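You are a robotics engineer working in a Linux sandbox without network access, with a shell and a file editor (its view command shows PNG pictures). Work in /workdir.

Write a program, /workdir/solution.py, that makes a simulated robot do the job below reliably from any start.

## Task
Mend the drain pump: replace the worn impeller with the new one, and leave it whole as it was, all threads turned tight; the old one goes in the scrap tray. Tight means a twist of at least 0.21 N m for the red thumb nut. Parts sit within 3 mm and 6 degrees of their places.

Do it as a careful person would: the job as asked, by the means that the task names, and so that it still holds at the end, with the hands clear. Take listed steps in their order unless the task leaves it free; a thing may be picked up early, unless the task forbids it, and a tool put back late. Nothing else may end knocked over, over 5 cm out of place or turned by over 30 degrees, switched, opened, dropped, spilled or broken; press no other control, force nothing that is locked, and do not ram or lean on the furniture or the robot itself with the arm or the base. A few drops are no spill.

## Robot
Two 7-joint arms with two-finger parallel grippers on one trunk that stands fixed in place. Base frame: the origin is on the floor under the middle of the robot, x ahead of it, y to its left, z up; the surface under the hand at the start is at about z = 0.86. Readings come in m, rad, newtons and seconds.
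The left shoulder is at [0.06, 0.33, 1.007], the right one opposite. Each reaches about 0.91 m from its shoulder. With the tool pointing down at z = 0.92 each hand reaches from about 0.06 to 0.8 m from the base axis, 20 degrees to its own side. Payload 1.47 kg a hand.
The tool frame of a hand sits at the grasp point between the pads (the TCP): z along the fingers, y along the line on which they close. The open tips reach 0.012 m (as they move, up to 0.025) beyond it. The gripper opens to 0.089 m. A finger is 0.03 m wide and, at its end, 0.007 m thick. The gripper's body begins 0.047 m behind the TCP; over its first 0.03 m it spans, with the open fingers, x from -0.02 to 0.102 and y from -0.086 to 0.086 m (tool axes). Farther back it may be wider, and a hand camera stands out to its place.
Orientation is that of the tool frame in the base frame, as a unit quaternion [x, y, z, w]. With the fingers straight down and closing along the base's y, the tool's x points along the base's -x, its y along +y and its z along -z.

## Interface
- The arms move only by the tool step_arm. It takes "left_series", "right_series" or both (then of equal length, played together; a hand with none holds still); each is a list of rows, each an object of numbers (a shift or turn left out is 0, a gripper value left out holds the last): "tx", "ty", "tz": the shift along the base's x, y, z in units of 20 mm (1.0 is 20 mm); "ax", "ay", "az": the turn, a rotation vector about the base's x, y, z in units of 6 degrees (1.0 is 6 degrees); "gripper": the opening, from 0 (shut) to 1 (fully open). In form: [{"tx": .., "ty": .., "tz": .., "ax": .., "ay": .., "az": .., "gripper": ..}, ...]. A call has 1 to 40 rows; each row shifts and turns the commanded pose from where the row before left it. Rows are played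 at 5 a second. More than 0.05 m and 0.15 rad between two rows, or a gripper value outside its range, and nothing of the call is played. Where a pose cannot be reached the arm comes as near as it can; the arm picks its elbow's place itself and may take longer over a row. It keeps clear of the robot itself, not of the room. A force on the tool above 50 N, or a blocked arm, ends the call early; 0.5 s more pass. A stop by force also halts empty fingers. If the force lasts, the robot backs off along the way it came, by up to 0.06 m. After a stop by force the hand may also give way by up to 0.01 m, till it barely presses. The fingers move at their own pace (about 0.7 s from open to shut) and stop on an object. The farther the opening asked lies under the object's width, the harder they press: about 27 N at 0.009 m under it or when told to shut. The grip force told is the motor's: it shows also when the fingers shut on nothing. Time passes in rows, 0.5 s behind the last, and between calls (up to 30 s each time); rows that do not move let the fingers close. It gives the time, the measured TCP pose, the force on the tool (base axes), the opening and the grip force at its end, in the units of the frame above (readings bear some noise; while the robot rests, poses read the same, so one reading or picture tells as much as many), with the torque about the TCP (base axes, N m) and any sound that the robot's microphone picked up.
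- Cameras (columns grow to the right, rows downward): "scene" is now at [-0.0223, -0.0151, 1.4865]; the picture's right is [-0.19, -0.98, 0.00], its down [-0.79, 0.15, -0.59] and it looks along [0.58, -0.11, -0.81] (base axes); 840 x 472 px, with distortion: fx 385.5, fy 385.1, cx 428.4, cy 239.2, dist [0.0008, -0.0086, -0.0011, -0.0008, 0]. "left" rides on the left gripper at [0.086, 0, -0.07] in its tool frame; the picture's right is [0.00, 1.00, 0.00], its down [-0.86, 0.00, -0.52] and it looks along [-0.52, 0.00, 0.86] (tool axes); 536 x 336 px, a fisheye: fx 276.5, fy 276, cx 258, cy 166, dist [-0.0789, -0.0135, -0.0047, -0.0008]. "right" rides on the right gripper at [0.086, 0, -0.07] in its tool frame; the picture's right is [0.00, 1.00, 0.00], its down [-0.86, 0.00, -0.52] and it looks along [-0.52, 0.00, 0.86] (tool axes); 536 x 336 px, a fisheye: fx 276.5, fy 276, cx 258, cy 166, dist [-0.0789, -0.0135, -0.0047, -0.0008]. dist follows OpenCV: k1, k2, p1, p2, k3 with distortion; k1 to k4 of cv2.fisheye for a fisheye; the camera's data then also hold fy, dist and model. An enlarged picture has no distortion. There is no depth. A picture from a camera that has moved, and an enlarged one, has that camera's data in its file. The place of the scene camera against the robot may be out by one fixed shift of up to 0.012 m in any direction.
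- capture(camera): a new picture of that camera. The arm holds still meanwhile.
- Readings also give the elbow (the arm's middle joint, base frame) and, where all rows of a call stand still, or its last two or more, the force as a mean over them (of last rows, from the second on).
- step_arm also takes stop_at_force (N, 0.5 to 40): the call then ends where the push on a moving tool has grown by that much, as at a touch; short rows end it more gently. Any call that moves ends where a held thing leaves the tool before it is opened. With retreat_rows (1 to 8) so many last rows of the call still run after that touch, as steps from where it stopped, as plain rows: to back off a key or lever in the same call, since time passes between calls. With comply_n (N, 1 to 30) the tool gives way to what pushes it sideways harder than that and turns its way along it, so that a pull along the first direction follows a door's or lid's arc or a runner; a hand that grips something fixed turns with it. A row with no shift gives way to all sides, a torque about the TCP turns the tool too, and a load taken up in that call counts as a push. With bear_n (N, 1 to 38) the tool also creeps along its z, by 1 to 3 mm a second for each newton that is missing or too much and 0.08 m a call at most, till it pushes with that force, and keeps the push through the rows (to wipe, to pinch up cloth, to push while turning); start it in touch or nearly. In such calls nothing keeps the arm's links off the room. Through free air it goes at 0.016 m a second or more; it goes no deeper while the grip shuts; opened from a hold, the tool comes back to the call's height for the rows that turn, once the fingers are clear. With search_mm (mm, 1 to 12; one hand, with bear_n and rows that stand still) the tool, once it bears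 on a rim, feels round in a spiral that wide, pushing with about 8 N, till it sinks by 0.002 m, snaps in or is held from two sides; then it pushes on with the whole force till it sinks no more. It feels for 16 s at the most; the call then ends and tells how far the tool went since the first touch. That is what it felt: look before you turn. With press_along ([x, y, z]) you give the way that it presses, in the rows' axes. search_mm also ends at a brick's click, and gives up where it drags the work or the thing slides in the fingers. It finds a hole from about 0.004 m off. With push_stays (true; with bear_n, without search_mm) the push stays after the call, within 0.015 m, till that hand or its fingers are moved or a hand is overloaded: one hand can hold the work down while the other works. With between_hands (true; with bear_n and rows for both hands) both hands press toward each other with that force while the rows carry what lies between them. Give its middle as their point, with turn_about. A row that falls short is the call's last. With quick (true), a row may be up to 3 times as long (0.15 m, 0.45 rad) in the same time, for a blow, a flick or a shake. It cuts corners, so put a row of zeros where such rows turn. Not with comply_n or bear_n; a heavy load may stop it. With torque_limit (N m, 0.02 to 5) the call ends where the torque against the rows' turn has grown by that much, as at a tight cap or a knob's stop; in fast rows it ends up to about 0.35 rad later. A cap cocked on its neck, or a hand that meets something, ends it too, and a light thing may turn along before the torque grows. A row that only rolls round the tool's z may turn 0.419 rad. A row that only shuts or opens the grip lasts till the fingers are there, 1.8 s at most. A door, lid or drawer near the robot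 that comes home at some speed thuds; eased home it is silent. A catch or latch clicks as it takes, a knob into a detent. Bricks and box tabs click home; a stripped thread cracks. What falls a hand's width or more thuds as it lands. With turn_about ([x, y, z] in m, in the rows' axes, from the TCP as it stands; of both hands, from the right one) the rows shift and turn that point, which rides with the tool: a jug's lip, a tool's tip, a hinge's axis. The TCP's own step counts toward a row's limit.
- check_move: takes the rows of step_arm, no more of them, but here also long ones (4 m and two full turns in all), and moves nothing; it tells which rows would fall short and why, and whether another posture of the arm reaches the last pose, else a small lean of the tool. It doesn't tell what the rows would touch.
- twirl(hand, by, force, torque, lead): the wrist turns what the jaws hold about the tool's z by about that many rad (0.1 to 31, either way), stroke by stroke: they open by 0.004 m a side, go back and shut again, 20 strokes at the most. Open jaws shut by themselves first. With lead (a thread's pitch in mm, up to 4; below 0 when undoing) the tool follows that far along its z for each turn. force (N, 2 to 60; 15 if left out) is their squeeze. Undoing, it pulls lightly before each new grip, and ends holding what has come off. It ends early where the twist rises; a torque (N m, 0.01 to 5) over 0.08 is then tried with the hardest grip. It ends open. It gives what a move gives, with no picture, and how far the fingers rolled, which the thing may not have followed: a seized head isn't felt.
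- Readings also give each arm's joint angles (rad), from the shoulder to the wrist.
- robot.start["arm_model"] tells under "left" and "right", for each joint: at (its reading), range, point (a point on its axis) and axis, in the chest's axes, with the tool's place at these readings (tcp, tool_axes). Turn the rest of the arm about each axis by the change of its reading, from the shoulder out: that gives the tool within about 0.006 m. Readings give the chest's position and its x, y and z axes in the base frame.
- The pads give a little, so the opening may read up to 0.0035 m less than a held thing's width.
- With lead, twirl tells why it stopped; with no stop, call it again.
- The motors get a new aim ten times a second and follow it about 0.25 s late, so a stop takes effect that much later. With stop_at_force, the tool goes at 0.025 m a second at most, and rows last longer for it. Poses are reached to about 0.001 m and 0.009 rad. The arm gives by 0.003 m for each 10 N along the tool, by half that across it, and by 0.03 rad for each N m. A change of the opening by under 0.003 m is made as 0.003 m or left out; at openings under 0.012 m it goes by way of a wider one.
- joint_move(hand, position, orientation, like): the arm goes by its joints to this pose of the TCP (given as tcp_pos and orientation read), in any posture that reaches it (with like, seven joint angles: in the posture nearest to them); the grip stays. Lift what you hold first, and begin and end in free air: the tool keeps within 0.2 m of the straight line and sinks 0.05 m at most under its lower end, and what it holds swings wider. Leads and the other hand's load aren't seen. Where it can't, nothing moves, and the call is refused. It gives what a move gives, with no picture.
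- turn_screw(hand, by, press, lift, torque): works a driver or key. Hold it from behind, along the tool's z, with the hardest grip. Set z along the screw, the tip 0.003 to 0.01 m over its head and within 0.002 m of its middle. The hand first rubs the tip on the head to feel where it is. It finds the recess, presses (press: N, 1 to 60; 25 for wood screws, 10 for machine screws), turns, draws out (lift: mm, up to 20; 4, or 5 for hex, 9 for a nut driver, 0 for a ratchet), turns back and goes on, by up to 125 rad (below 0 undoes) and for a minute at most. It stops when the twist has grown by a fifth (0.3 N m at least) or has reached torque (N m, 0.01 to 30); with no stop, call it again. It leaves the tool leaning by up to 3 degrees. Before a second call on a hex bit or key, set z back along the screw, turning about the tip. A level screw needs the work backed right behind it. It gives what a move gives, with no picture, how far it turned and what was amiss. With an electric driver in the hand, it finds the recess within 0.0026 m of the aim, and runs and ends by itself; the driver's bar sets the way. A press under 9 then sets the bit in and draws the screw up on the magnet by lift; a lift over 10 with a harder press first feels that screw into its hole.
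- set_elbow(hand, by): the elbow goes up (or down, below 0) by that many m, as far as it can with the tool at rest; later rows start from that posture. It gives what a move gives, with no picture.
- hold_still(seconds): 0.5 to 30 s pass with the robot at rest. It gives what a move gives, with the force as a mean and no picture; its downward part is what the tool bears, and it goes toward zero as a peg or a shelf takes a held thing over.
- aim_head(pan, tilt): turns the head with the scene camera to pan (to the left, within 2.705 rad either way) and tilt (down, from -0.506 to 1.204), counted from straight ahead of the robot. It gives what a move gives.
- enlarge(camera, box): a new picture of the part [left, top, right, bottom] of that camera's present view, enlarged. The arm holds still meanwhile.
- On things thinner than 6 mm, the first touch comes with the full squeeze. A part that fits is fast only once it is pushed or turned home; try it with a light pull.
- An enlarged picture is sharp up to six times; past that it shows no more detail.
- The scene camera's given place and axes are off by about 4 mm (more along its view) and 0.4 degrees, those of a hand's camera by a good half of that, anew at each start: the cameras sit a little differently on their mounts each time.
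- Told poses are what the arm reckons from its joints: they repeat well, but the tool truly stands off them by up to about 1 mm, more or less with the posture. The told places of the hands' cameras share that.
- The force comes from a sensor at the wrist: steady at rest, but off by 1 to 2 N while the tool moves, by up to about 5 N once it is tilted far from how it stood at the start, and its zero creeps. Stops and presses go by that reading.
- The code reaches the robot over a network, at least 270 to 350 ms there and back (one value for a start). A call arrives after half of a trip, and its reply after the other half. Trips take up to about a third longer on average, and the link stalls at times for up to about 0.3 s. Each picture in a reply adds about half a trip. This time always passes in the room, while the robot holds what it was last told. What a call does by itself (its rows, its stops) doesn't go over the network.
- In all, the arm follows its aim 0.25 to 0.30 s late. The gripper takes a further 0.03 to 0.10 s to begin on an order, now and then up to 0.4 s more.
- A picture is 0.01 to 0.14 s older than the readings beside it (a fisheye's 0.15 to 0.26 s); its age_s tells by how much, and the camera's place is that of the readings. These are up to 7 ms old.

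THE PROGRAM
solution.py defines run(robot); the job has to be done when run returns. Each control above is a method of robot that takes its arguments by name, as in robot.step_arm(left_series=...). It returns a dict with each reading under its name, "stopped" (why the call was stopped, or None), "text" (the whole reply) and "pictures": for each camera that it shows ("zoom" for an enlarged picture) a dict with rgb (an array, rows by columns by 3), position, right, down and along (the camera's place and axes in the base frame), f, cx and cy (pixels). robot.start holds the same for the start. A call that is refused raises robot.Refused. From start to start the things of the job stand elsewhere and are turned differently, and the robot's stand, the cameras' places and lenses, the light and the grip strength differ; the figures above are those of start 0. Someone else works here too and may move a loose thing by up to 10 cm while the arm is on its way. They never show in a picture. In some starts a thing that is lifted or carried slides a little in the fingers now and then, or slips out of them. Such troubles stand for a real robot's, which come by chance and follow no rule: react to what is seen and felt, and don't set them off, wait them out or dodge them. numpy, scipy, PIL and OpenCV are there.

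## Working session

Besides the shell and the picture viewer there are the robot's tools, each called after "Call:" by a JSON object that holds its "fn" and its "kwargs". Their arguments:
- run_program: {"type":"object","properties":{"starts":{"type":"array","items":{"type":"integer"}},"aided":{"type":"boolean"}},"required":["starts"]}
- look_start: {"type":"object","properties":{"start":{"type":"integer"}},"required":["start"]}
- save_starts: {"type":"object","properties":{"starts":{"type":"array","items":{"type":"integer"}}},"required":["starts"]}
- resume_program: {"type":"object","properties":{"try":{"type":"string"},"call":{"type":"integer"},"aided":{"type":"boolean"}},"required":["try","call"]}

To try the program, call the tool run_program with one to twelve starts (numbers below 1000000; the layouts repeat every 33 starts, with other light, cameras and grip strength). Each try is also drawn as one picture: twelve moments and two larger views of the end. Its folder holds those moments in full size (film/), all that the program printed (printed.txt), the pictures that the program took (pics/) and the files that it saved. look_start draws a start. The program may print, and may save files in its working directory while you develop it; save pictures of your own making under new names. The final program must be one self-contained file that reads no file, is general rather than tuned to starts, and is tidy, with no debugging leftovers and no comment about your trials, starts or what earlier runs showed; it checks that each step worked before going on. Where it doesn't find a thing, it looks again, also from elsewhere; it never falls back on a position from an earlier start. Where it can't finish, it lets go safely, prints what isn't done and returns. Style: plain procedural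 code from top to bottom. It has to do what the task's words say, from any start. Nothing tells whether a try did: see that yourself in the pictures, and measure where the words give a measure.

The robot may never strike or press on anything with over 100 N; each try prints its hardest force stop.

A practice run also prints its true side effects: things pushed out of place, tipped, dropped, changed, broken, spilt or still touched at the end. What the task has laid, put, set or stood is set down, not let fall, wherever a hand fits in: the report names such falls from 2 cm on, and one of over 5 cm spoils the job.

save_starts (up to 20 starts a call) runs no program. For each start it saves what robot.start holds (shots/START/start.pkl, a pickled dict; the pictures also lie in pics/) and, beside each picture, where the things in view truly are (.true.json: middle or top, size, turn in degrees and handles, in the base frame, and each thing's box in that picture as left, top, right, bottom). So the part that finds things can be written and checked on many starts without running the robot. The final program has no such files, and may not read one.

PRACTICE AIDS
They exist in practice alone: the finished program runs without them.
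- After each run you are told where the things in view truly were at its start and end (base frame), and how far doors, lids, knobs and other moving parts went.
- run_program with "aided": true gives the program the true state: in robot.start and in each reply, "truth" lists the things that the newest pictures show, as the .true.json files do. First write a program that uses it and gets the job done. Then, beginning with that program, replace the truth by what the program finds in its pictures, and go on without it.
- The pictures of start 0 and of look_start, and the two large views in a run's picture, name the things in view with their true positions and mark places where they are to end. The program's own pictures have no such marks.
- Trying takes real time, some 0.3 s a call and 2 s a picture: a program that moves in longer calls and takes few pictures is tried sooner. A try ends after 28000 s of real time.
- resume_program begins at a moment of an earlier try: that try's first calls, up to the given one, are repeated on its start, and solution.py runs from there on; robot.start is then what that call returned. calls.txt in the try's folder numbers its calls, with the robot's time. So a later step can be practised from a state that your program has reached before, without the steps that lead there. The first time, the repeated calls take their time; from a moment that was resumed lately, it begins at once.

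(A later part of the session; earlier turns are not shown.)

Call:
{"fn": "run_program", "kwargs": {"starts": [125,129,148,133,132,134,139,146,149,153,157,163], "aided": true}}

```text
start 125: the program ran to its end; ended at 340 s after 177 calls; force stops 0; side effects: none; picture: runs/029_start125/film.png
truly, at the start (base frame, m): drain pump motor middle [0.35, -0.191, 0.934], turned -140.0 degrees; new impeller middle [0.296, 0.034, 0.877], turned 65.0 degrees; pump cover middle [0.343, -0.183, 0.976], turned -140.0 degrees; red thumb nut middle [0.391, -0.157, 0.995], turned -140.0 degrees; red thumb nut middle [0.31, -0.225, 0.995], turned -153.0 degrees; drain scrap top [0.435, 0.01, 0.864], turned 90.0 degrees; spares dish middle [0.296, 0.034, 0.866], turned 65.0 degrees; scrap tray middle [0.435, 0.01, 0.866], turned 90.0 degrees; button back middle [0.529, -0.071, 0.862], turned 90.0 degrees; button back middle [0.518, -0.116, 0.862], turned 90.0 degrees; silver bangle middle [0.55, 0.04, 0.864], turned 90.0 degrees; button back middle [0.547, -0.149, 0.862], turned 90.0 degrees; cloth button shell middle [0.572, -0.098, 0.862], turned 90.0 degrees; cloth button shell middle [0.588, -0.052, 0.862], turned 90.0 degrees; pump leaflet middle [0.342, -0.583, 0.993], turned -82.0 degrees; button back middle [0.526, -0.206, 0.862], turned 90.0 degrees
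truly, at the end (base frame, m): drain pump motor middle [0.351, -0.191, 0.934], turned -140.0 degrees; new impeller middle [0.295, 0.034, 0.877], turned 65.0 degrees; pump cover middle [0.344, -0.183, 0.976], turned -140.0 degrees; red thumb nut middle [0.376, 0.023, 0.874], turned -78.0 degrees; red thumb nut middle [0.311, -0.226, 0.995], turned -153.0 degrees; drain scrap top [0.436, 0.01, 0.864], turned 90.0 degrees; pump leaflet middle [0.342, -0.583, 0.993], turned -82.0 degrees; ironing press dial middle [0.469, 0.51, 0.893], turned to 0.0 degrees (shut 0.0, open 150.0); press plate middle [0.672, 0.68, 1.118], turned to 61.8 degrees (shut 0.0, open 62.0)
truly, parts that move: button press ram slides from 0 (shut) to 92 (open) mm: -0 at the start, -0 to -0 on the way, -0 at the end; ironing press dial turns from 0 (shut) to 150 (open) degrees: 0 at the start, 0 to 0 on the way, 0 at the end; press plate turns from 0 (shut) to 62 (open) degrees: 61.8 at the start, 61.8 to 61.8 on the way, 61.8 at the end
take off the first nut: the first nut slipped out of the fingers
take off the first nut: the first nut does not come out
take off the first nut: there is no room for the gripper
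take off the first nut: there is no room for the gripper
take off the first nut: there is no room for the gripper
Not done: take off the first nut; take off the second nut; take off the cover; take off the strainer; put the worn impeller in the tray; fit the new impeller; put back the strainer; put back the cover; screw on the first nut; screw on the second nut; tighten the nuts

start 129: the program ran to its end; ended at 1518 s after 734 calls; force stops 0; side effects: none; picture: runs/029_start129/film.png
truly, at the start (base frame, m): drain pump motor middle [0.411, -0.24, 0.934], turned -45.0 degrees; new impeller middle [0.345, 0.1, 0.877], turned 100.0 degrees; pump cover middle [0.404, -0.248, 0.976], turned -45.0 degrees; red thumb nut middle [0.374, -0.202, 0.995], turned -45.0 degrees; red thumb nut middle [0.449, -0.278, 0.995], turned -45.0 degrees; drain scrap top [0.485, 0.06, 0.864], turned 90.0 degrees; spares dish middle [0.345, 0.1, 0.866], turned 100.0 degrees; scrap tray middle [0.485, 0.06, 0.866], turned 90.0 degrees; pump leaflet middle [0.375, -0.578, 0.993], turned -91.0 degrees; button back middle [0.568, -0.066, 0.862], turned 90.0 degrees; button back middle [0.579, -0.021, 0.862], turned 90.0 degrees; button back middle [0.576, -0.156, 0.862], turned 90.0 degrees; button back middle [0.597, -0.099, 0.862], turned 90.0 degrees; cloth button shell middle [0.622, -0.048, 0.862], turned 90.0 degrees; silver bangle middle [0.6, 0.09, 0.864], turned 90.0 degrees; red thread spool middle [0.63, -0.38, 0.885], turned 90.0 degrees
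truly, at the end (base frame, m): drain pump motor middle [0.405, -0.241, 0.934], turned -49.0 degrees; new impeller middle [0.405, -0.24, 0.943], turned 134.0 degrees; pump cover middle [0.397, -0.248, 0.976], turned -49.0 degrees; red thumb nut middle [0.37, -0.201, 0.995], turned -111.0 degrees; red thumb nut middle [0.44, -0.28, 0.995], turned 9.0 degrees; worn impeller middle [0.484, 0.06, 0.877], turned -128.0 degrees; drain scrap top [0.485, 0.06, 0.864], turned 90.0 degrees; pump leaflet middle [0.375, -0.578, 0.993], turned -91.0 degrees; ironing press dial middle [0.52, 0.56, 0.893], turned to 0.0 degrees (shut 0.0, open 150.0)
truly, parts that move: ironing press dial turns from 0 (shut) to 150 (open) degrees: 0 at the start, 0 to 0 on the way, 0 at the end; button press ram slides from 0 (shut) to 92 (open) mm: -0 at the start, -0 to -0 on the way, -0 at the end
take off the second nut: the second nut slipped out of the fingers
take off the strainer: the strainer slipped out of the fingers
put back the strainer: the strainer slipped out of the fingers
screw on the second nut: the second nut slipped out of the fingers
screw on the second nut: the second nut does not come out
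The nuts bear 0.35 and 0.34 N m.

start 148: the program ran to its end; ended at 315 s after 142 calls; force stops 0; side effects: none; picture: runs/029_start148/film.png
truly, at the start (base frame, m): drain pump motor middle [0.406, -0.114, 0.934], turned -39.0 degrees; new impeller middle [0.34, 0.137, 0.877], turned 95.0 degrees; pump cover middle [0.399, -0.122, 0.976], turned -39.0 degrees; red thumb nut middle [0.365, -0.08, 0.995], turned -39.0 degrees; red thumb nut middle [0.447, -0.147, 0.995], turned -39.0 degrees; drain scrap top [0.485, 0.11, 0.864], turned 90.0 degrees; spares dish middle [0.34, 0.137, 0.866], turned 95.0 degrees; pump leaflet middle [0.404, -0.467, 0.993], turned -94.0 degrees; scrap tray middle [0.485, 0.11, 0.866], turned 90.0 degrees; button back middle [0.579, 0.029, 0.862], turned 90.0 degrees; silver bangle middle [0.6, 0.14, 0.864], turned 90.0 degrees; button back middle [0.568, -0.016, 0.862], turned 90.0 degrees
truly, at the end (base frame, m): drain pump motor middle [0.405, -0.114, 0.934], turned -39.0 degrees; new impeller middle [0.34, 0.137, 0.877], turned 95.0 degrees; pump cover middle [0.398, -0.122, 0.976], turned -39.0 degrees; red thumb nut middle [0.364, -0.08, 1.001], turned -40.0 degrees; red thumb nut middle [0.446, -0.147, 0.995], turned -39.0 degrees; drain scrap top [0.485, 0.11, 0.864], turned 90.0 degrees; pump leaflet middle [0.404, -0.467, 0.993], turned -94.0 degrees; ironing press dial middle [0.519, 0.61, 0.893], turned to 0.0 degrees (shut 0.0, open 150.0)
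truly, parts that move: ironing press dial turns from 0 (shut) to 150 (open) degrees: 0 at the start, 0 to 0 on the way, 0 at the end; button press ram slides from 0 (shut) to 92 (open) mm: -0 at the start, -0 to -0 on the way, -0 at the end; bobbin winder power switch turns from 0 (shut) to 50 (open) degrees: -0 at the start, -0 to -0 on the way, -0 at the end
take off the first nut: the first nut slipped out of the fingers
take off the first nut: the first nut does not come out
take off the first nut: there is no room for the gripper
take off the first nut: there is no room for the gripper
take off the first nut: there is no room for the gripper
Not done: take off the first nut; take off the second nut; take off the cover; take off the strainer; put the worn impeller in the tray; fit the new impeller; put back the strainer; put back the cover; screw on the first nut; screw on the second nut; tighten the nuts

start 133: the program ran to its end; ended at 464 s after 210 calls; force stops 0; side effects: none; picture: runs/029_start133/film.png
truly, at the start (base frame, m): drain pump motor middle [0.385, -0.021, 0.934], turned -97.0 degrees; new impeller middle [0.401, 0.239, 0.877], turned 100.0 degrees; pump cover middle [0.374, -0.02, 0.976], turned -97.0 degrees; red thumb nut middle [0.392, 0.031, 0.995], turned -97.0 degrees; red thumb nut middle [0.378, -0.074, 0.995], turned -97.0 degrees; drain scrap top [0.535, 0.21, 0.864], turned 90.0 degrees; pump leaflet middle [0.439, -0.392, 0.993], turned -89.0 degrees; spares dish middle [0.401, 0.239, 0.866], turned 100.0 degrees; scrap tray middle [0.535, 0.21, 0.866], turned 90.0 degrees; button back middle [0.626, -0.006, 0.862], turned 90.0 degrees
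truly, at the end (base frame, m): drain pump motor middle [0.385, -0.021, 0.934], turned -98.0 degrees; new impeller middle [0.401, 0.239, 0.877], turned 100.0 degrees; pump cover middle [0.375, -0.02, 0.976], turned -98.0 degrees; red thumb nut middle [0.453, 0.101, 0.868], turned -163.0 degrees; red thumb nut middle [0.378, -0.073, 1.001], turned -20.0 degrees; drain scrap top [0.535, 0.21, 0.864], turned 90.0 degrees; pump leaflet middle [0.439, -0.392, 0.993], turned -89.0 degrees
take off the second nut: the second nut slipped out of the fingers
take off the second nut: the second nut does not come out
take off the second nut: there is no room for the gripper
take off the second nut: there is no room for the gripper
take off the second nut: there is no room for the gripper
Not done: take off the second nut; take off the cover; take off the strainer; put the worn impeller in the tray; fit the new impeller; put back the strainer; put back the cover; screw on the first nut; screw on the second nut; tighten the nuts

start 132: the program ran to its end; ended at 1075 s after 475 calls; force stops 0; side effects: none; picture: runs/029_start132/film.png
truly, at the start (base frame, m): drain pump motor middle [0.362, -0.203, 0.934], turned -119.0 degrees; new impeller middle [0.326, 0.132, 0.877], turned 97.0 degrees; pump cover middle [0.352, -0.198, 0.976], turned -119.0 degrees; red thumb nut middle [0.387, -0.157, 0.995], turned -119.0 degrees; red thumb nut middle [0.336, -0.249, 0.995], turned -119.0 degrees; drain scrap top [0.439, -0.034, 0.864], turned 179.0 degrees; scrap tray middle [0.439, -0.034, 0.866], turned 179.0 degrees; pump leaflet middle [0.345, -0.576, 0.993], turned -92.0 degrees; spares dish middle [0.326, 0.132, 0.866], turned 97.0 degrees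; button back middle [0.518, -0.016, 0.862], turned 90.0 degrees; button back middle [0.529, 0.029, 0.862], turned 90.0 degrees; button back middle [0.526, -0.106, 0.862], turned 90.0 degrees; button back middle [0.547, -0.049, 0.862], turned 90.0 degrees; button press ram middle [0.73, -0.07, 1.123], slid to -0.0 (shut 0.0, open 0.092); red thread spool middle [0.58, -0.33, 0.885], turned 90.0 degrees; cloth button shell middle [0.572, 0.002, 0.862], turned 90.0 degrees
truly, at the end (base frame, m): drain pump motor middle [0.362, -0.203, 0.934], turned -119.0 degrees; new impeller middle [0.362, -0.202, 0.943], turned 61.0 degrees; pump cover middle [0.353, -0.197, 0.976], turned -119.0 degrees; red thumb nut middle [0.387, -0.156, 0.995], turned -145.0 degrees; red thumb nut middle [0.635, -0.128, 0.868], turned -101.0 degrees; worn impeller middle [0.439, -0.033, 0.877], turned -134.0 degrees; drain scrap top [0.439, -0.034, 0.864], turned 179.0 degrees; pump leaflet middle [0.345, -0.576, 0.993], turned -92.0 degrees; ironing press dial middle [0.469, 0.61, 0.893], turned to 0.0 degrees (shut 0.0, open 150.0); measuring jug middle [0.58, -0.56, 0.932], turned -120.0 degrees
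truly, parts that move: button press ram slides from 0 (shut) to 92 (open) mm: -0 at the start, -0 to -0 on the way, -0 at the end; ironing press dial turns from 0 (shut) to 150 (open) degrees: 0 at the start, 0 to 0 on the way, 0 at the end; bobbin winder power switch turns from 0 (shut) to 50 (open) degrees: -0 at the start, -0 to -0 on the way, -0 at the end
take off the cover: the cover slipped out of the fingers
take off the strainer: the strainer slipped out of the fingers
put back the strainer: the strainer slipped out of the fingers
screw on the second nut: the second nut slipped out of the fingers
screw on the second nut: there is no room for the gripper
screw on the second nut: there is no room for the gripper
screw on the second nut: there is no room for the gripper
screw on the second nut: there is no room for the gripper
Not done: screw on the second nut; tighten the nuts

start 134: the program ran to its end; ended at 1013 s after 456 calls; force stops 0; side effects: none; picture: runs/029_start134/film.png
truly, at the start (base frame, m): drain pump motor middle [0.546, -0.078, 0.934], turned -64.0 degrees; new impeller middle [0.448, 0.188, 0.877], turned 112.0 degrees; pump cover middle [0.536, -0.083, 0.976], turned -64.0 degrees; red thumb nut middle [0.522, -0.031, 0.995], turned -64.0 degrees; red thumb nut middle [0.57, -0.126, 0.995], turned -64.0 degrees; drain scrap top [0.585, 0.16, 0.864], turned 90.0 degrees; spares dish middle [0.448, 0.188, 0.866], turned 112.0 degrees; scrap tray middle [0.585, 0.16, 0.866], turned 90.0 degrees; pump leaflet middle [0.515, -0.49, 0.993], turned -89.0 degrees; button back middle [0.676, -0.056, 0.862], turned 90.0 degrees
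truly, at the end (base frame, m): drain pump motor middle [0.545, -0.079, 0.934], turned -64.0 degrees; new impeller middle [0.546, -0.079, 0.943], turned 116.0 degrees; lint strainer middle [0.546, -0.078, 0.953], turned -63.0 degrees; pump cover middle [0.484, -0.172, 0.898], turned -145.0 degrees; red thumb nut middle [0.404, -0.084, 0.868], turned -59.0 degrees; red thumb nut middle [0.412, 0.044, 0.868], turned 9.0 degrees; worn impeller middle [0.585, 0.16, 0.877], turned 170.0 degrees; drain scrap top [0.585, 0.16, 0.864], turned 90.0 degrees; pump leaflet middle [0.515, -0.49, 0.993], turned -89.0 degrees
truly, parts that move: button press ram slides from 0 (shut) to 92 (open) mm: -0 at the start, -0 to -0 on the way, -0 at the end
take off the first nut: the first nut slipped out of the fingers
take off the strainer: the strainer slipped out of the fingers
put the worn impeller in the tray: the worn impeller does not come out
put the worn impeller in the tray: the worn impeller slipped out of the fingers
put back the cover: the cover slipped out of the fingers
put back the cover: the cover slipped out of the fingers
put back the cover: the cover slipped out of the fingers
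put back the cover: there is no room for the gripper
put back the cover: there is no room for the gripper
Not done: put back the cover; screw on the first nut; screw on the second nut; tighten the nuts

start 139: the program ran to its end; ended at 1355 s after 618 calls; force stops 0; side effects: none; picture: runs/029_start139/film.png
truly, at the start (base frame, m): drain pump motor middle [0.47, -0.068, 0.934], turned -81.0 degrees; new impeller middle [0.379, 0.128, 0.877], turned 83.0 degrees; pump cover middle [0.459, -0.07, 0.976], turned -81.0 degrees; red thumb nut middle [0.461, -0.015, 0.995], turned -81.0 degrees; red thumb nut middle [0.478, -0.12, 0.995], turned -81.0 degrees; drain scrap top [0.535, 0.11, 0.864], turned 90.0 degrees; spares dish middle [0.379, 0.128, 0.866], turned 83.0 degrees; scrap tray middle [0.535, 0.11, 0.866], turned 90.0 degrees; button back middle [0.629, 0.029, 0.862], turned 90.0 degrees; button back middle [0.618, -0.016, 0.862], turned 90.0 degrees; silver bangle middle [0.65, 0.14, 0.864], turned 90.0 degrees; folded glasses middle [0.65, 0.28, 0.881], turned -100.0 degrees
truly, at the end (base frame, m): drain pump motor middle [0.469, -0.068, 0.934], turned -81.0 degrees; new impeller middle [0.47, -0.068, 0.943], turned 96.0 degrees; pump cover middle [0.459, -0.069, 0.976], turned -81.0 degrees; red thumb nut middle [0.461, -0.015, 0.995], turned -149.0 degrees; red thumb nut middle [0.478, -0.12, 0.995], turned -149.0 degrees; worn impeller middle [0.535, 0.109, 0.877], turned 133.0 degrees; drain scrap top [0.535, 0.11, 0.864], turned 90.0 degrees; pump leaflet middle [0.432, -0.505, 0.993], turned -87.0 degrees
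truly, parts that move: button press ram slides from 0 (shut) to 92 (open) mm: -0 at the start, -0 to -0 on the way, -0 at the end
take off the strainer: the strainer slipped out of the fingers
put the worn impeller in the tray: the worn impeller slipped out of the fingers
put back the cover: the cover slipped out of the fingers
The nuts bear 0.40 and 0.42 N m.

start 146: the program ran to its end; ended at 326 s after 146 calls; force stops 0; side effects: none; picture: runs/029_start146/film.png
truly, at the start (base frame, m): drain pump motor middle [0.374, -0.167, 0.934], turned -78.0 degrees; new impeller middle [0.283, 0.096, 0.877], turned 100.0 degrees; pump cover middle [0.363, -0.169, 0.976], turned -78.0 degrees; red thumb nut middle [0.363, -0.115, 0.995], turned -78.0 degrees; red thumb nut middle [0.385, -0.219, 0.995], turned -78.0 degrees; drain scrap top [0.435, 0.16, 0.864], turned 90.0 degrees; spares dish middle [0.283, 0.096, 0.866], turned 100.0 degrees; scrap tray middle [0.435, 0.16, 0.866], turned 90.0 degrees; button back middle [0.518, 0.034, 0.862], turned 90.0 degrees; pump leaflet middle [0.356, -0.504, 0.993], turned -95.0 degrees; button back middle [0.529, 0.079, 0.862], turned 90.0 degrees; button back middle [0.526, -0.056, 0.862], turned 90.0 degrees; button back middle [0.547, 0.001, 0.862], turned 90.0 degrees; cloth button shell middle [0.572, 0.052, 0.862], turned 90.0 degrees; cloth button shell middle [0.581, -0.033, 0.862], turned 90.0 degrees; cloth button shell middle [0.588, 0.098, 0.862], turned 90.0 degrees
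truly, at the end (base frame, m): drain pump motor middle [0.373, -0.167, 0.934], turned -78.0 degrees; new impeller middle [0.283, 0.096, 0.877], turned 100.0 degrees; pump cover middle [0.363, -0.169, 0.976], turned -78.0 degrees; red thumb nut middle [0.343, -0.14, 0.995], turned 4.0 degrees; red thumb nut middle [0.384, -0.219, 0.995], turned -77.0 degrees; drain scrap top [0.435, 0.16, 0.864], turned 90.0 degrees; pump leaflet middle [0.356, -0.504, 0.993], turned -95.0 degrees; ironing press dial middle [0.469, 0.66, 0.893], turned to 0.0 degrees (shut 0.0, open 150.0); measuring jug middle [0.58, -0.51, 0.932], turned -120.0 degrees
truly, parts that move: button press ram slides from 0 (shut) to 92 (open) mm: -0 at the start, -0 to -0 on the way, -0 at the end; ironing press dial turns from 0 (shut) to 150 (open) degrees: 0 at the start, 0 to 0 on the way, 0 at the end
take off the first nut: the first nut slipped out of the fingers
take off the first nut: the fingers met something on their way down
take off the first nut: the fingers met something on their way down
take off the first nut: the first nut does not come out
take off the first nut: there is no room for the gripper
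Not done: take off the first nut; take off the second nut; take off the cover; take off the strainer; put the worn impeller in the tray; fit the new impeller; put back the strainer; put back the cover; screw on the first nut; screw on the second nut; tighten the nuts

start 149: the program ran to its end; ended at 470 s after 214 calls; force stops 0; side effects: none; picture: runs/029_start149/film.png
truly, at the start (base frame, m): drain pump motor middle [0.478, 0.03, 0.934], turned -77.0 degrees; new impeller middle [0.381, 0.233, 0.877], turned 85.0 degrees; pump cover middle [0.467, 0.028, 0.976], turned -77.0 degrees; red thumb nut middle [0.466, 0.082, 0.995], turned -77.0 degrees; red thumb nut middle [0.489, -0.021, 0.995], turned -77.0 degrees; drain scrap top [0.535, 0.21, 0.864], turned 90.0 degrees; spares dish middle [0.381, 0.233, 0.866], turned 85.0 degrees; scrap tray middle [0.535, 0.21, 0.866], turned 90.0 degrees; button back middle [0.626, -0.006, 0.862], turned 90.0 degrees
truly, at the end (base frame, m): drain pump motor middle [0.477, 0.03, 0.934], turned -77.0 degrees; new impeller middle [0.381, 0.233, 0.877], turned 85.0 degrees; pump cover middle [0.467, 0.028, 0.976], turned -77.0 degrees; red thumb nut middle [0.364, -0.052, 0.868], turned -128.0 degrees; red thumb nut middle [0.489, -0.021, 1.001], turned -62.0 degrees; drain scrap top [0.535, 0.21, 0.864], turned 90.0 degrees; pump leaflet middle [0.439, -0.476, 0.993], turned -85.0 degrees
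truly, parts that move: button press ram slides from 0 (shut) to 92 (open) mm: -0 at the start, -0 to -0 on the way, -0 at the end
take off the second nut: the second nut slipped out of the fingers
take off the second nut: the second nut does not come out
take off the second nut: there is no room for the gripper
take off the second nut: there is no room for the gripper
take off the second nut: there is no room for the gripper
Not done: take off the second nut; take off the cover; take off the strainer; put the worn impeller in the tray; fit the new impeller; put back the strainer; put back the cover; screw on the first nut; screw on the second nut; tighten the nuts

start 153: the program ran to its end; ended at 496 s after 223 calls; force stops 0; side effects: none; picture: runs/029_start153/film.png
truly, at the start (base frame, m): drain pump motor middle [0.455, -0.147, 0.934], turned -87.0 degrees; new impeller middle [0.463, 0.096, 0.877], turned 92.0 degrees; pump cover middle [0.444, -0.148, 0.976], turned -87.0 degrees; red thumb nut middle [0.452, -0.094, 0.995], turned -87.0 degrees; red thumb nut middle [0.458, -0.2, 0.995], turned -87.0 degrees; drain scrap top [0.585, 0.06, 0.864], turned 90.0 degrees; spares dish middle [0.463, 0.096, 0.866], turned 92.0 degrees; scrap tray middle [0.585, 0.06, 0.866], turned 90.0 degrees
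truly, at the end (base frame, m): drain pump motor middle [0.455, -0.147, 0.934], turned -87.0 degrees; new impeller middle [0.463, 0.096, 0.877], turned 92.0 degrees; pump cover middle [0.444, -0.148, 0.976], turned -87.0 degrees; red thumb nut middle [0.452, -0.094, 1.001], turned -81.0 degrees; red thumb nut middle [0.458, -0.2, 0.995], turned -87.0 degrees; drain scrap top [0.585, 0.06, 0.864], turned 90.0 degrees; pump leaflet middle [0.438, -0.524, 0.993], turned -60.0 degrees
truly, parts that move: button press ram slides from 0 (shut) to 92 (open) mm: -0 at the start, -0 to -0 on the way, -0 at the end; bobbin winder power switch turns from 0 (shut) to 50 (open) degrees: -0 at the start, -0 to -0 on the way, -0 at the end; winder spindle turns from 0 (shut) to 360 (open) degrees: -0 at the start, -0 to -0 on the way, -0 at the end
take off the first nut: the first nut slipped out of the fingers
take off the first nut: the first nut does not come out
take off the first nut: the first nut is not where it seems to be
take off the first nut: the first nut is not where it seems to be
take off the first nut: the first nut is not where it seems to be
Not done: take off the first nut; take off the second nut; take off the cover; take off the strainer; put the worn impeller in the tray; fit the new impeller; put back the strainer; put back the cover; screw on the first nut; screw on the second nut; tighten the nuts

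start 157: the program ran to its end; ended at 521 s after 244 calls; force stops 0; side effects: none; picture: runs/029_start157/film.png
truly, at the start (base frame, m): drain pump motor middle [0.321, -0.067, 0.934], turned -75.0 degrees; new impeller middle [0.295, 0.155, 0.877], turned 104.0 degrees; pump cover middle [0.311, -0.07, 0.976], turned -75.0 degrees; red thumb nut middle [0.307, -0.016, 0.995], turned -75.0 degrees; red thumb nut middle [0.335, -0.118, 0.995], turned -75.0 degrees; drain scrap top [0.435, 0.16, 0.864], turned 90.0 degrees; scrap tray middle [0.435, 0.16, 0.866], turned 90.0 degrees; red thread spool middle [0.58, -0.28, 0.885], turned 90.0 degrees; spares dish middle [0.295, 0.155, 0.866], turned 104.0 degrees; button back middle [0.526, -0.056, 0.862], turned 90.0 degrees; button press ram middle [0.73, -0.02, 1.123], slid to -0.0 (shut 0.0, open 0.092); empty bobbin middle [0.59, -0.185, 0.866], turned 90.0 degrees; empty bobbin middle [0.59, -0.22, 0.866], turned 90.0 degrees; empty bobbin middle [0.59, -0.15, 0.866], turned 90.0 degrees; button back middle [0.529, 0.079, 0.862], turned 90.0 degrees; button back middle [0.518, 0.034, 0.862], turned 90.0 degrees
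truly, at the end (base frame, m): drain pump motor middle [0.321, -0.067, 0.934], turned -75.0 degrees; new impeller middle [0.295, 0.155, 0.877], turned 104.0 degrees; pump cover middle [0.311, -0.07, 0.976], turned -75.0 degrees; red thumb nut middle [0.444, -0.157, 0.868], turned 170.0 degrees; red thumb nut middle [0.335, -0.118, 1.001], turned -71.0 degrees; drain scrap top [0.435, 0.16, 0.864], turned 90.0 degrees; ironing press dial middle [0.469, 0.66, 0.893], turned to -0.0 degrees (shut 0.0, open 150.0); measuring jug middle [0.58, -0.51, 0.932], turned -120.0 degrees
truly, parts that move: button press ram slides from 0 (shut) to 92 (open) mm: -0 at the start, -0 to -0 on the way, -0 at the end; ironing press dial turns from 0 (shut) to 150 (open) degrees: -0 at the start, -0 to -0 on the way, -0 at the end
take off the second nut: the second nut slipped out of the fingers
take off the second nut: the second nut does not come out
take off the second nut: the second nut is not to be found
take off the second nut: the second nut is not to be found
take off the second nut: the second nut is not to be found
Not done: take off the second nut; take off the cover; take off the strainer; put the worn impeller in the tray; fit the new impeller; put back the strainer; put back the cover; screw on the first nut; screw on the second nut; tighten the nuts

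start 163: the program ran to its end; ended at 1349 s after 651 calls; force stops 0; side effects: none; picture: runs/029_start163/film.png
truly, at the start (base frame, m): drain pump motor middle [0.438, -0.04, 0.934], turned -55.0 degrees; new impeller middle [0.38, 0.135, 0.877], turned 99.0 degrees; pump cover middle [0.429, -0.046, 0.976], turned -55.0 degrees; red thumb nut middle [0.407, 0.003, 0.995], turned -55.0 degrees; red thumb nut middle [0.468, -0.083, 0.995], turned -55.0 degrees; drain scrap top [0.535, 0.16, 0.864], turned 90.0 degrees; pump leaflet middle [0.419, -0.472, 0.993], turned -91.0 degrees; spares dish middle [0.38, 0.135, 0.866], turned 99.0 degrees; button back middle [0.626, -0.056, 0.862], turned 90.0 degrees; scrap tray middle [0.535, 0.16, 0.866], turned 90.0 degrees; red thread spool middle [0.68, -0.28, 0.885], turned 90.0 degrees
truly, at the end (base frame, m): drain pump motor middle [0.436, -0.041, 0.934], turned -54.0 degrees; new impeller middle [0.436, -0.041, 0.943], turned 127.0 degrees; pump cover middle [0.427, -0.048, 0.976], turned -54.0 degrees; red thumb nut middle [0.404, 0.002, 0.995], turned -128.0 degrees; red thumb nut middle [0.467, -0.084, 0.995], turned -99.0 degrees; worn impeller middle [0.536, 0.159, 0.877], turned 166.0 degrees; drain scrap top [0.535, 0.16, 0.864], turned 90.0 degrees; pump leaflet middle [0.419, -0.472, 0.993], turned -91.0 degrees
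truly, parts that move: button press ram slides from 0 (shut) to 92 (open) mm: -0 at the start, -0 to -0 on the way, -0 at the end
take off the strainer: the strainer slipped out of the fingers
put the worn impeller in the tray: the worn impeller slipped out of the fingers
put back the strainer: the strainer slipped out of the fingers
put back the cover: the cover slipped out of the fingers
The nuts bear 0.40 and 0.34 N m.
```

```bash
cd /workdir && python dev/sm.py 029 | grep -v "no room\|^ $" | cut -c1-260; for s in 125 148; do grep -A22 "^DROP" runs/029_start$s/log.txt | cut -c1-200; echo; done
```

```text
029_start125 |0 |1 DROP[first nut,pump,68] 
   !take off the first nut the first nut slipped out of the fingers @check_hold:580
 fallen<12>0.89 fallen<13>0.89 fallen<14>0.89 
   !take off the first nut the first nut does not come out @draw_out:1238
 glance<15>0.12 glance<17>0.2 scan<18>0.36 scan<19>0.32 scan<20>0.53 scan<21>0.46 scan<22>0.46 scan<23>0.55 
 |end 339.6 wall=607
029_start129 |0 |1 |2 h3.4 DROP[second nut,pump,55] 
   !take off the second nut the second nut slipped out of the fingers @check_hold:580
 fallen<17>0.31 fallen<18>0.31 fallen<19>0.31 fallen<20>0.59 fallen<21>0.59 fallen<22>0.59 hold<23>0.58 SLID<24> |3 |4 DROP[strainer,pump,28] 
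   !take off the strainer the strainer slipped out of the fingers @check_hold:580
 fallen<30>0.79 fallen<31>0.79 fallen<32>0.79 |5 |6 L12.6 s-0.1 r-0.3 h1.1 |7 DROP[strainer,table,80] 
   !put back the strainer the strainer slipped out of the fingers @check_hold:580
 fallen<48>0.0 fallen<49>0.0 fallen<50>0.0 fallen<51>0.0 fallen<52>0.0 fallen<53>0.0 scan<54>0.27 L7.7 s-1.4 r-1.5 |8 hold<65>0.27 SLID<66> L46.6 hold<68>0.29 SLID<69> L46.1 hold<71>0.25 SLID<72> L22.8 s4.9 r4.5 hold<74>0.51 SLID<75> L0.0 r-0.3 |9 L20.4 s6.0 h
   !screw on the second nut the second nut slipped out of the fingers @check_hold:580
 fallen<88>0.84 fallen<89>0.84 fallen<90>0.84 
   !screw on the second nut the second nut does not come out @draw_out:1238
 glance<91>0.22 glance<93>0.12 L20.5 s4.9 h-5.0 |11 h-5.1 w0.09 w0.27 w0.37 h-5.2 w0.34 w0.35 h-5.4 |end 1518.2 wall=2567
029_start132 |0 |1 |2 h4.9 |3 DROP[cover,pump,55] 
   !take off the cover the cover slipped out of the fingers @check_hold:580
 fallen<20>0.85 fallen<21>0.85 fallen<22>0.85 |4 DROP[strainer,pump,73] 
   !take off the strainer the strainer slipped out of the fingers @check_hold:580
 fallen<26>0.83 fallen<27>0.83 fallen<28>0.83 |5 |6 L12.1 s-0.3 r-0.3 |7 DROP[strainer,table,80] 
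   !put back the strainer the strainer slipped out of the fingers @check_hold:580
 fallen<44>0.0 fallen<45>0.0 fallen<46>0.0 fallen<47>0.3 fallen<48>0.3 fallen<49>0.3 L-0.3 r-0.4 |8 glance<58>0.24 L-0.0 r-0.0 |9 L6.2 |10 DROP[second nut,table,46] 
   !screw on the second nut the second nut slipped out of the fingers @check_hold:580
 fallen<73>0.29 fallen<74>0.29 fallen<75>0.29 fallen<76>0.0 fallen<77>0.0 fallen<78>0.0 scan<79>0.37 scan<80>0.36 scan<81>0.41 scan<82>0.38 
 |end 1074.6 wall=1727
029_start133 |0 |1 h4.4 m0.013 |2 DROP[second nut,pump,40] 
   !take off the second nut the second nut slipped out of the fingers @check_hold:580
 fallen<17>0.92 fallen<18>0.92 fallen<19>0.92 
   !take off the second nut the second nut does not come out @draw_out:1238
 glance<20>0.0 glance<22>0.0 scan<23>0.32 scan<24>0.42 scan<25>0.33 scan<26>0.53 scan<27>0.36 glance<29>0.04 scan<30>0.59 
 |end 463.4 wall=820
029_start134 |0 |1 DROP[first nut,pump,54] 
   !take off the first nut the first nut slipped out of the fingers @check_hold:580
 fallen<12>0.96 fallen<13>0.96 fallen<14>0.96 |2 |3 |4 DROP[strainer,pump,45] 
   !take off the strainer the strainer slipped out of the fingers @check_hold:580
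 fallen<24>0.84 fallen<25>0.84 fallen<26>0.84 SLID<28> |5 
   !put the worn impeller in the tray the worn impeller does not come out @draw_out:1238
 h1.9 DROP[worn impeller,table,49] 
   !put the worn impeller in the tray the worn impeller slipped out of the fingers @check_hold:580
 fallen<36>0.35 fallen<37>0.35 fallen<38>0.35 SLID<44> |6 SLID<50> L15.0 s0.1 r0.1 |7 L0.1 r0.3 |8 DROP[cover,table,45] 
   !put back the cover the cover slipped out of the fingers @check_hold:580
 fallen<65>0.25 fallen<66>0.25 fallen<67>0.25 fallen<68>0.89 fallen<69>0.89 fallen<70>0.89 
   !put back the cover the cover slipped out of the fingers @check_hold:580
 fallen<71>0.25 fallen<72>0.25 fallen<73>0.25 fallen<74>0.96 fallen<75>0.96 fallen<76>0.96 
   !put back the cover the cover slipped out of the fingers @check_hold:580
 fallen<77>0.44 fallen<78>0.44 fallen<79>0.44 
 |end 1012.6 wall=1527
029_start139 |0 |1 m0.013 |2 m0.013 |3 m0.013 |4 DROP[strainer,pump,72] 
   !take off the strainer the strainer slipped out of the fingers @check_hold:580
 fallen<21>0.84 fallen<22>0.84 fallen<23>0.84 m0.013 |5 DROP[worn impeller,pump,50] 
   !put the worn impeller in the tray the worn impeller slipped out of the fingers @check_hold:580
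 fallen<27>0.91 fallen<28>0.91 fallen<29>0.91 m0.013 SLID<35> |6 L15.0 s0.2 r0.1 |7 L7.2 s-0.2 r-0.3 |8 DROP[cover,table,80] 
   !put back the cover the cover slipped out of the fingers @check_hold:580
 fallen<52>0.28 fallen<53>0.28 fallen<54>0.28 fallen<55>0.4 fallen<56>0.4 fallen<57>0.4 L0.1 r-0.1 |9 L6.3 |10 L6.1 |11 w0.27 w0.4 w0.42 w0.4 |end 1354.5 wall=2285
029_start146 |0 |1 DROP[first nut,pump,20] 
   !take off the first nut the first nut slipped out of the fingers @check_hold:580
 fallen<12>0.61 fallen<13>0.61 fallen<14>0.61 
   !take off the first nut the fingers met something on their way down @reach_down:1135
 fallen<15>0.62 fallen<16>0.62 fallen<17>0.62 
   !take off the first nut the fingers met something on their way down @reach_down:1135
 fallen<18>0.8 fallen<19>0.8 fallen<20>0.8 
   !take off the first nut the first nut does not come out @draw_out:1238
 glance<21>0.15 glance<23>0.17 scan<24>0.61 glance<25>0.11 scan<26>0.51 scan<27>0.61 
 |end 325.5 wall=562
029_start148 |0 |1 DROP[first nut,pump,68] 
   !take off the first nut the first nut slipped out of the fingers @check_hold:580
 fallen<12>0.83 fallen<13>0.83 fallen<14>0.83 
   !take off the first nut the first nut does not come out @draw_out:1238
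 glance<15>0.0 glance<17>0.32 scan<18>0.47 scan<19>0.42 scan<20>0.41 scan<21>0.39 scan<22>0.46 glance<24>0.04 scan<25>0.45 scan<26>0.42 scan<27>0.36 
 |end 315.2 wall=534
029_start149 |0 |1 |2 DROP[second nut,pump,54] 
   !take off the second nut the second nut slipped out of the fingers @check_hold:580
 fallen<15>0.84 fallen<16>0.84 fallen<17>0.84 
   !take off the second nut the second nut does not come out @draw_out:1238
 glance<18>0.0 glance<20>0.24 scan<21>0.45 scan<22>0.33 scan<23>0.36 scan<24>0.41 scan<25>0.46 
 |end 469.8 wall=821
029_start153 |0 |1 DROP[first nut,pump,40] 
   !take off the first nut the first nut slipped out of the fingers @check_hold:580
 fallen<12>0.83 fallen<13>0.83 fallen<14>0.83 
   !take off the first nut the first nut does not come out @draw_out:1238
 glance<15>0.12 glance<17>0.08 scan<18>0.45 scan<19>0.53 scan<20>0.34 scan<21>0.39 scan<22>0.45 scan<23>0.61 glance<24>0.05 scan<25>0.19 scan<26>0.55 glance<27>0.47 scan<28>0.37 
   !take off the first nut the first nut is not where it seems to be @find:1029
 glance<30>0.0 scan<31>0.36 scan<32>0.46 scan<33>0.43 scan<34>0.54 glance<36>0.0 scan<37>0.09 scan<38>0.58 glance<39>0.43 scan<40>0.61 glance<41>0.01 scan<42>0.23 scan<43>0.46 scan<44>0.43 scan<45>0.43 scan<46>0.59 
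   !take off the first nut the first nut is not where it seems to be @find:1029
 glance<47>0.0 scan<48>0.33 scan<49>0.43 scan<50>0.49 scan<51>0.36 scan<52>0.54 glance<54>0.01 scan<55>0.35 scan<56>0.45 scan<57>0.35 scan<58>0.42 scan<59>0.46 scan<60>0.59 glance<61>0.0 scan<62>0.2 scan<63>0.59 glance<64>0.47 scan<65>0.59 
   !take off the first nut the first nut is not where it seems to be @find:1029
 |end 495.4 wall=710
029_start157 |0 |1 |2 DROP[second nut,pump,67] 
   !take off the second nut the second nut slipped out of the fingers @check_hold:580
 fallen<15>0.88 fallen<16>0.88 fallen<17>0.88 
   !take off the second nut the second nut does not come out @draw_out:1238
 glance<18>0.0 glance<20>0.18 scan<21>0.28 scan<22>0.58 glance<23>0.0 scan<24>0.28 scan<25>0.39 scan<26>0.26 scan<27>0.46 scan<28>0.37 scan<29>0.54 
   !take off the second nut the second nut is not to be found @hunt:952
 glance<30>0.0 scan<31>0.27 scan<32>0.36 scan<33>0.28 scan<34>0.42 scan<35>0.33 scan<36>0.5 
   !take off the second nut the second nut is not to be found @hunt:952
 glance<37>0.01 scan<38>0.3 scan<39>0.41 scan<40>0.3 scan<41>0.42 scan<42>0.33 scan<43>0.49 
   !take off the second nut the second nut is not to be found @hunt:952
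 |end 520.2 wall=894
029_start163 |0 |1 m0.009 |2 m0.009 |3 m0.013 |4 DROP[strainer,pump,45] 
   !take off the strainer the strainer slipped out of the fingers @check_hold:580
 fallen<21>0.8 fallen<22>0.8 fallen<23>0.8 m0.013 |5 m0.013 DROP[worn impeller,table,49] 
   !put the worn impeller in the tray the worn impeller slipped out of the fingers @check_hold:580
 fallen<30>0.21 fallen<31>0.21 fallen<32>0.21 |6 L-0.2 r-0.3 |7 DROP[strainer,table,50] 
   !put back the strainer the strainer slipped out of the fingers @check_hold:580
 fallen<48>0.0 fallen<49>0.0 fallen<50>0.0 fallen<51>0.9 fallen<52>0.9 fallen<53>0.9 L0.3 r-0.0 |8 DROP[cover,table,20] 
   !put back the cover the cover slipped out of the fingers @check_hold:580
 fallen<60>0.98 fallen<61>0.98 fallen<62>0.98 L0.1 r-0.1 |9 L6.6 h5.3 h1.4 |10 L6.5 |11 w0.09 w0.29 w0.47 w0.34 w0.4 |end 1348.5 wall=2326
DROP[first nut,pump,68]
  [131] t=255 r n=8 p=[390.2, -156.8, 1090.1] yaw=39.2 e=[-0.4, -0.1, 0.1] F=[0.0, -0.1, -0.6] T=[0.02, -0.03, 0.01] g=17.3  
!!!!! TROUBLE take off the first nut the first nut slipped out of the fingers ['remove:1461', 'unscrew:1378', 'draw_out:1240', 'go:592', 'check_hold:580']
  [132] t=257 r n=2 p=[390.2, -156.8, 1090.1] yaw=39.2 e=[0.0, 0.0, 0.0] F=[0.0, 0.0, -0.4] T=[0.01, -0.03, 0.01] g=40.1  
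  [133] t=258 r n=1 p=[390.2, -156.8, 1090.1] yaw=39.2 e=[0.0, 0.0, 0.0] F=[0.2, -0.2, -0.5] T=[0.02, 0.0, 0.02] g=40.1 {'stop_at_force': 12} 
  [134] t=261 r n=12 p=[339.0, -174.0, 1103.9] yaw=-54.4 e=[0.5, 0.4, -1.1] F=[-0.2, -0.1, -0.5] T=[0.02, -0.04, 0.02] g=70.0  
  [136] t=265 r n=10 p=[332.2, -199.5, 1105.2] yaw=25.8 e=[0.1, -0.2, 0.2] F=[0.3, 0.1, 0.0] T=[-0.02, 0.04, 0.01] g=70.0  
  [138] t=268 r n=10 p=[355.2, -209.8, 1104.9] yaw=106.3 e=[-0.4, 0.1, -0.1] F=[-0.3, -0.4, -0.4] T=[0.04, -0.05, 0.01] g=70.0  
  <12> fallen first nut share=0.89 at=[310.8, -225.0, 987.0] yaw=-0.4 tilt=0.3 err=[-0.2, 1.0, 0.0] dyaw=152.6 truetilt=0
  <13> fallen first nut share=0.89 at=[310.8, -225.0, 987.0] yaw=-0.4 tilt=0.3 err=[-0.2, 1.0, 0.0] dyaw=152.6 truetilt=0
  <14> fallen first nut share=0.89 at=[310.8, -225.0, 987.0] yaw=-0.4 tilt=0.3 err=[-0.2, 1.0, 0.0] dyaw=152.6 truetilt=0
  [140] t=272 r n=9 p=[309.5, -224.8, 1089.9] yaw=38.8 e=[-1.3, 0.2, -0.1] F=[-0.1, 0.2, -0.3] T=[-0.04, -0.02, 0.02] g=70.0  
  [141] t=274 r n=2 p=[310.2, -224.8, 1038.2] yaw=38.9 e=[-0.6, 0.2, 0.2] F=[-0.1, -0.4, -0.1] T=[0.05, -0.03, 0.01] g=38.1  
  [142] t=275 r n=5 p=[310.9, -225.1, 1013.7] yaw=38.9 e=[0.1, -0.1, -0.3] F=[0.0, -0.3, -0.2] T=[0.05, -0.01, 0.02] g=38.1 {'stop_at_force': 6} 
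  [143] t=277 r n=2 p=[311.0, -225.3, 1013.9] yaw=38.8 e=[0.1, -0.3, 0.1] F=[0.2, -0.7, 0.0] T=[0.06, -0.03, 0.01] g=27.2  
  [144] t=278 r n=9 p=[310.9, -225.3, 1013.9] yaw=38.9 e=[0.0, 0.0, 0.0] F=[-0.7, -0.6, -0.2] T=[0.06, -0.03, 0.02] g=27.2 {'stop_at_force': 7} stopped in row 3 (right hand): the force on the tool cha
  [145] t=279 r n=1 p=[310.9, -225.3, 1013.9] yaw=38.8 e=[0.0, -0.3, 0.1] F=[-1.4, -3.2, 0.3] T=[0.03, -0.01, 0.03] g=27.2 {'stop_at_force': 5} 
  [146] t=281 r n=2 p=[310.9, -224.5, 1014.0] yaw=39.2 e=[0.0, 0.7, 0.1] F=[-0.1, -0.3, -0.3] T=[0.02, -0.03, 0.02] g=38.4  
  [147] t=282 r n=3 p=[311.4, -224.8, 1043.7] yaw=39.2 e=[0.5, 0.4, -0.2] F=[-0.1, -0.2, -0.5] T=[0.02, -0.03, 0.01] g=38.4  
!!!!! TROUBLE take off the first nut the first nut does not come out ['recover:1500', 'draw_out:1238']
  [148] t=284 r n=2 p=[311.3, -224.8, 1043.8] yaw=39.2 e=[-0.1, 0.0, 0.1] F=[-0.3, -0.4, -0.3] T=[0.04, -0.05, 0.02] g=38.4  
  [149] t=286 r n=4 p=[311.2, -224.7, 1090.0] yaw=39.2 e=[-0.2, 0.1, -0.0] F=[-0.2, -0.3, -0.1] T=[0.02, -0.04, 0.01] g=38.4 {'stop_at_force': 12} 
  [150] t=288 r n=1 p=[311.1, -224.6, 1089.8] yaw=38.7 e=[0.3, 0.4, -0.2] F=[-0.3, -0.2, 0.0] T=[0.03, -0.05, 0.01] g=38.4  

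DROP[first nut,pump,68]
  [86] t=203 r n=8 p=[365.0, -80.4, 1089.9] yaw=-0.6 e=[0.5, -0.2, -0.1] F=[0.1, 0.0, 0.1] T=[0.0, 0.03, 0.0] g=17.1  
!!!!! TROUBLE take off the first nut the first nut slipped out of the fingers ['remove:1461', 'unscrew:1378', 'draw_out:1240', 'go:592', 'check_hold:580']
  [87] t=204 r n=2 p=[365.0, -80.4, 1089.9] yaw=-0.6 e=[0.0, 0.0, 0.0] F=[0.0, 0.1, -0.1] T=[-0.01, 0.0, 0.0] g=40.5  
  [88] t=205 r n=1 p=[365.0, -80.4, 1089.9] yaw=-0.6 e=[0.0, 0.0, -0.1] F=[0.0, 0.1, 0.1] T=[-0.02, 0.01, 0.0] g=40.5 {'stop_at_force': 12} 
  [89] t=207 r n=6 p=[392.3, -98.0, 1105.7] yaw=-48.0 e=[-0.1, 0.7, 0.7] F=[0.3, -0.1, 0.1] T=[0.02, 0.05, -0.01] g=70.5  
  [91] t=211 r n=10 p=[388.5, -124.2, 1105.2] yaw=32.2 e=[-0.3, -0.0, 0.2] F=[0.2, 0.2, 0.3] T=[-0.02, 0.04, -0.01] g=70.5  
  [93] t=214 r n=10 p=[413.4, -132.6, 1105.9] yaw=112.2 e=[0.1, -0.5, 0.9] F=[0.0, 0.0, 0.2] T=[0.0, 0.02, 0.0] g=70.5  
  <12> fallen first nut share=0.83 at=[363.8, -80.2, 993.1] yaw=-0.1 tilt=2.9 err=[0.2, -0.1, 0.1] dyaw=39.9 truetilt=0
  <13> fallen first nut share=0.83 at=[363.8, -80.2, 993.1] yaw=-0.1 tilt=2.9 err=[0.2, -0.1, 0.1] dyaw=39.9 truetilt=0
  <14> fallen first nut share=0.83 at=[363.8, -80.2, 993.1] yaw=-0.1 tilt=2.9 err=[0.2, -0.1, 0.1] dyaw=39.9 truetilt=0
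  [95] t=220 r n=15 p=[364.1, -79.8, 1090.3] yaw=-10.6 e=[-0.1, 0.2, 0.3] F=[0.0, -0.3, 0.2] T=[0.05, 0.0, -0.01] g=70.5  
  [96] t=221 r n=2 p=[363.6, -79.8, 1044.8] yaw=-10.4 e=[-0.6, 0.2, 0.2] F=[-0.3, -0.3, 0.4] T=[0.04, -0.03, -0.01] g=38.4  
  [97] t=223 r n=5 p=[364.1, -79.8, 1020.1] yaw=-11.0 e=[-0.1, 0.2, -0.5] F=[0.2, -0.1, 0.4] T=[0.01, 0.03, 0.0] g=38.4 {'stop_at_force': 6} 
  [98] t=225 r n=2 p=[364.2, -79.9, 1020.4] yaw=-11.0 e=[0.1, -0.0, 0.1] F=[0.0, 0.1, 0.6] T=[0.03, 0.0, 0.0] g=27.9  
  [99] t=226 r n=9 p=[364.2, -79.9, 1020.6] yaw=-11.0 e=[0.0, 0.0, 0.0] F=[0.2, 0.1, 0.2] T=[-0.02, 0.04, 0.0] g=27.9 {'stop_at_force': 7} stopped in row 3 (right hand): the force on the tool changed
  [100] t=227 r n=1 p=[364.1, -79.9, 1020.4] yaw=-10.4 e=[-0.0, -0.0, 0.1] F=[0.0, -0.1, 0.2] T=[0.02, 0.01, 0.0] g=27.9 {'stop_at_force': 5} 
  [101] t=229 r n=2 p=[364.1, -79.9, 1020.4] yaw=-10.4 e=[-0.0, -0.0, 0.0] F=[0.2, 0.3, 0.3] T=[-0.04, 0.04, 0.0] g=37.5  
  [102] t=230 r n=3 p=[364.1, -80.4, 1049.9] yaw=-10.4 e=[-0.0, -0.5, -0.5] F=[0.1, 0.2, -0.1] T=[-0.02, 0.02, -0.01] g=37.5  
!!!!! TROUBLE take off the first nut the first nut does not come out ['recover:1500', 'draw_out:1238']
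  [103] t=231 r n=2 p=[364.1, -80.5, 1050.1] yaw=-10.4 e=[0.0, -0.1, 0.2] F=[0.2, 0.3, 0.1] T=[-0.03, 0.04, -0.01] g=40.8  
  [104] t=234 r n=3 p=[364.4, -79.9, 1090.4] yaw=-10.4 e=[0.3, 0.5, 0.4] F=[-0.1, 0.2, -0.1] T=[-0.02, 0.0, 0.0] g=40.8 {'stop_at_force': 12} 
  [105] t=236 r n=1 p=[364.5, -80.1, 1090.1] yaw=-11.3 e=[0.3, -0.1, 0.1] F=[-0.1, 0.2, 0.0] T=[-0.03, -0.01, 0.0] g=37.5  
```

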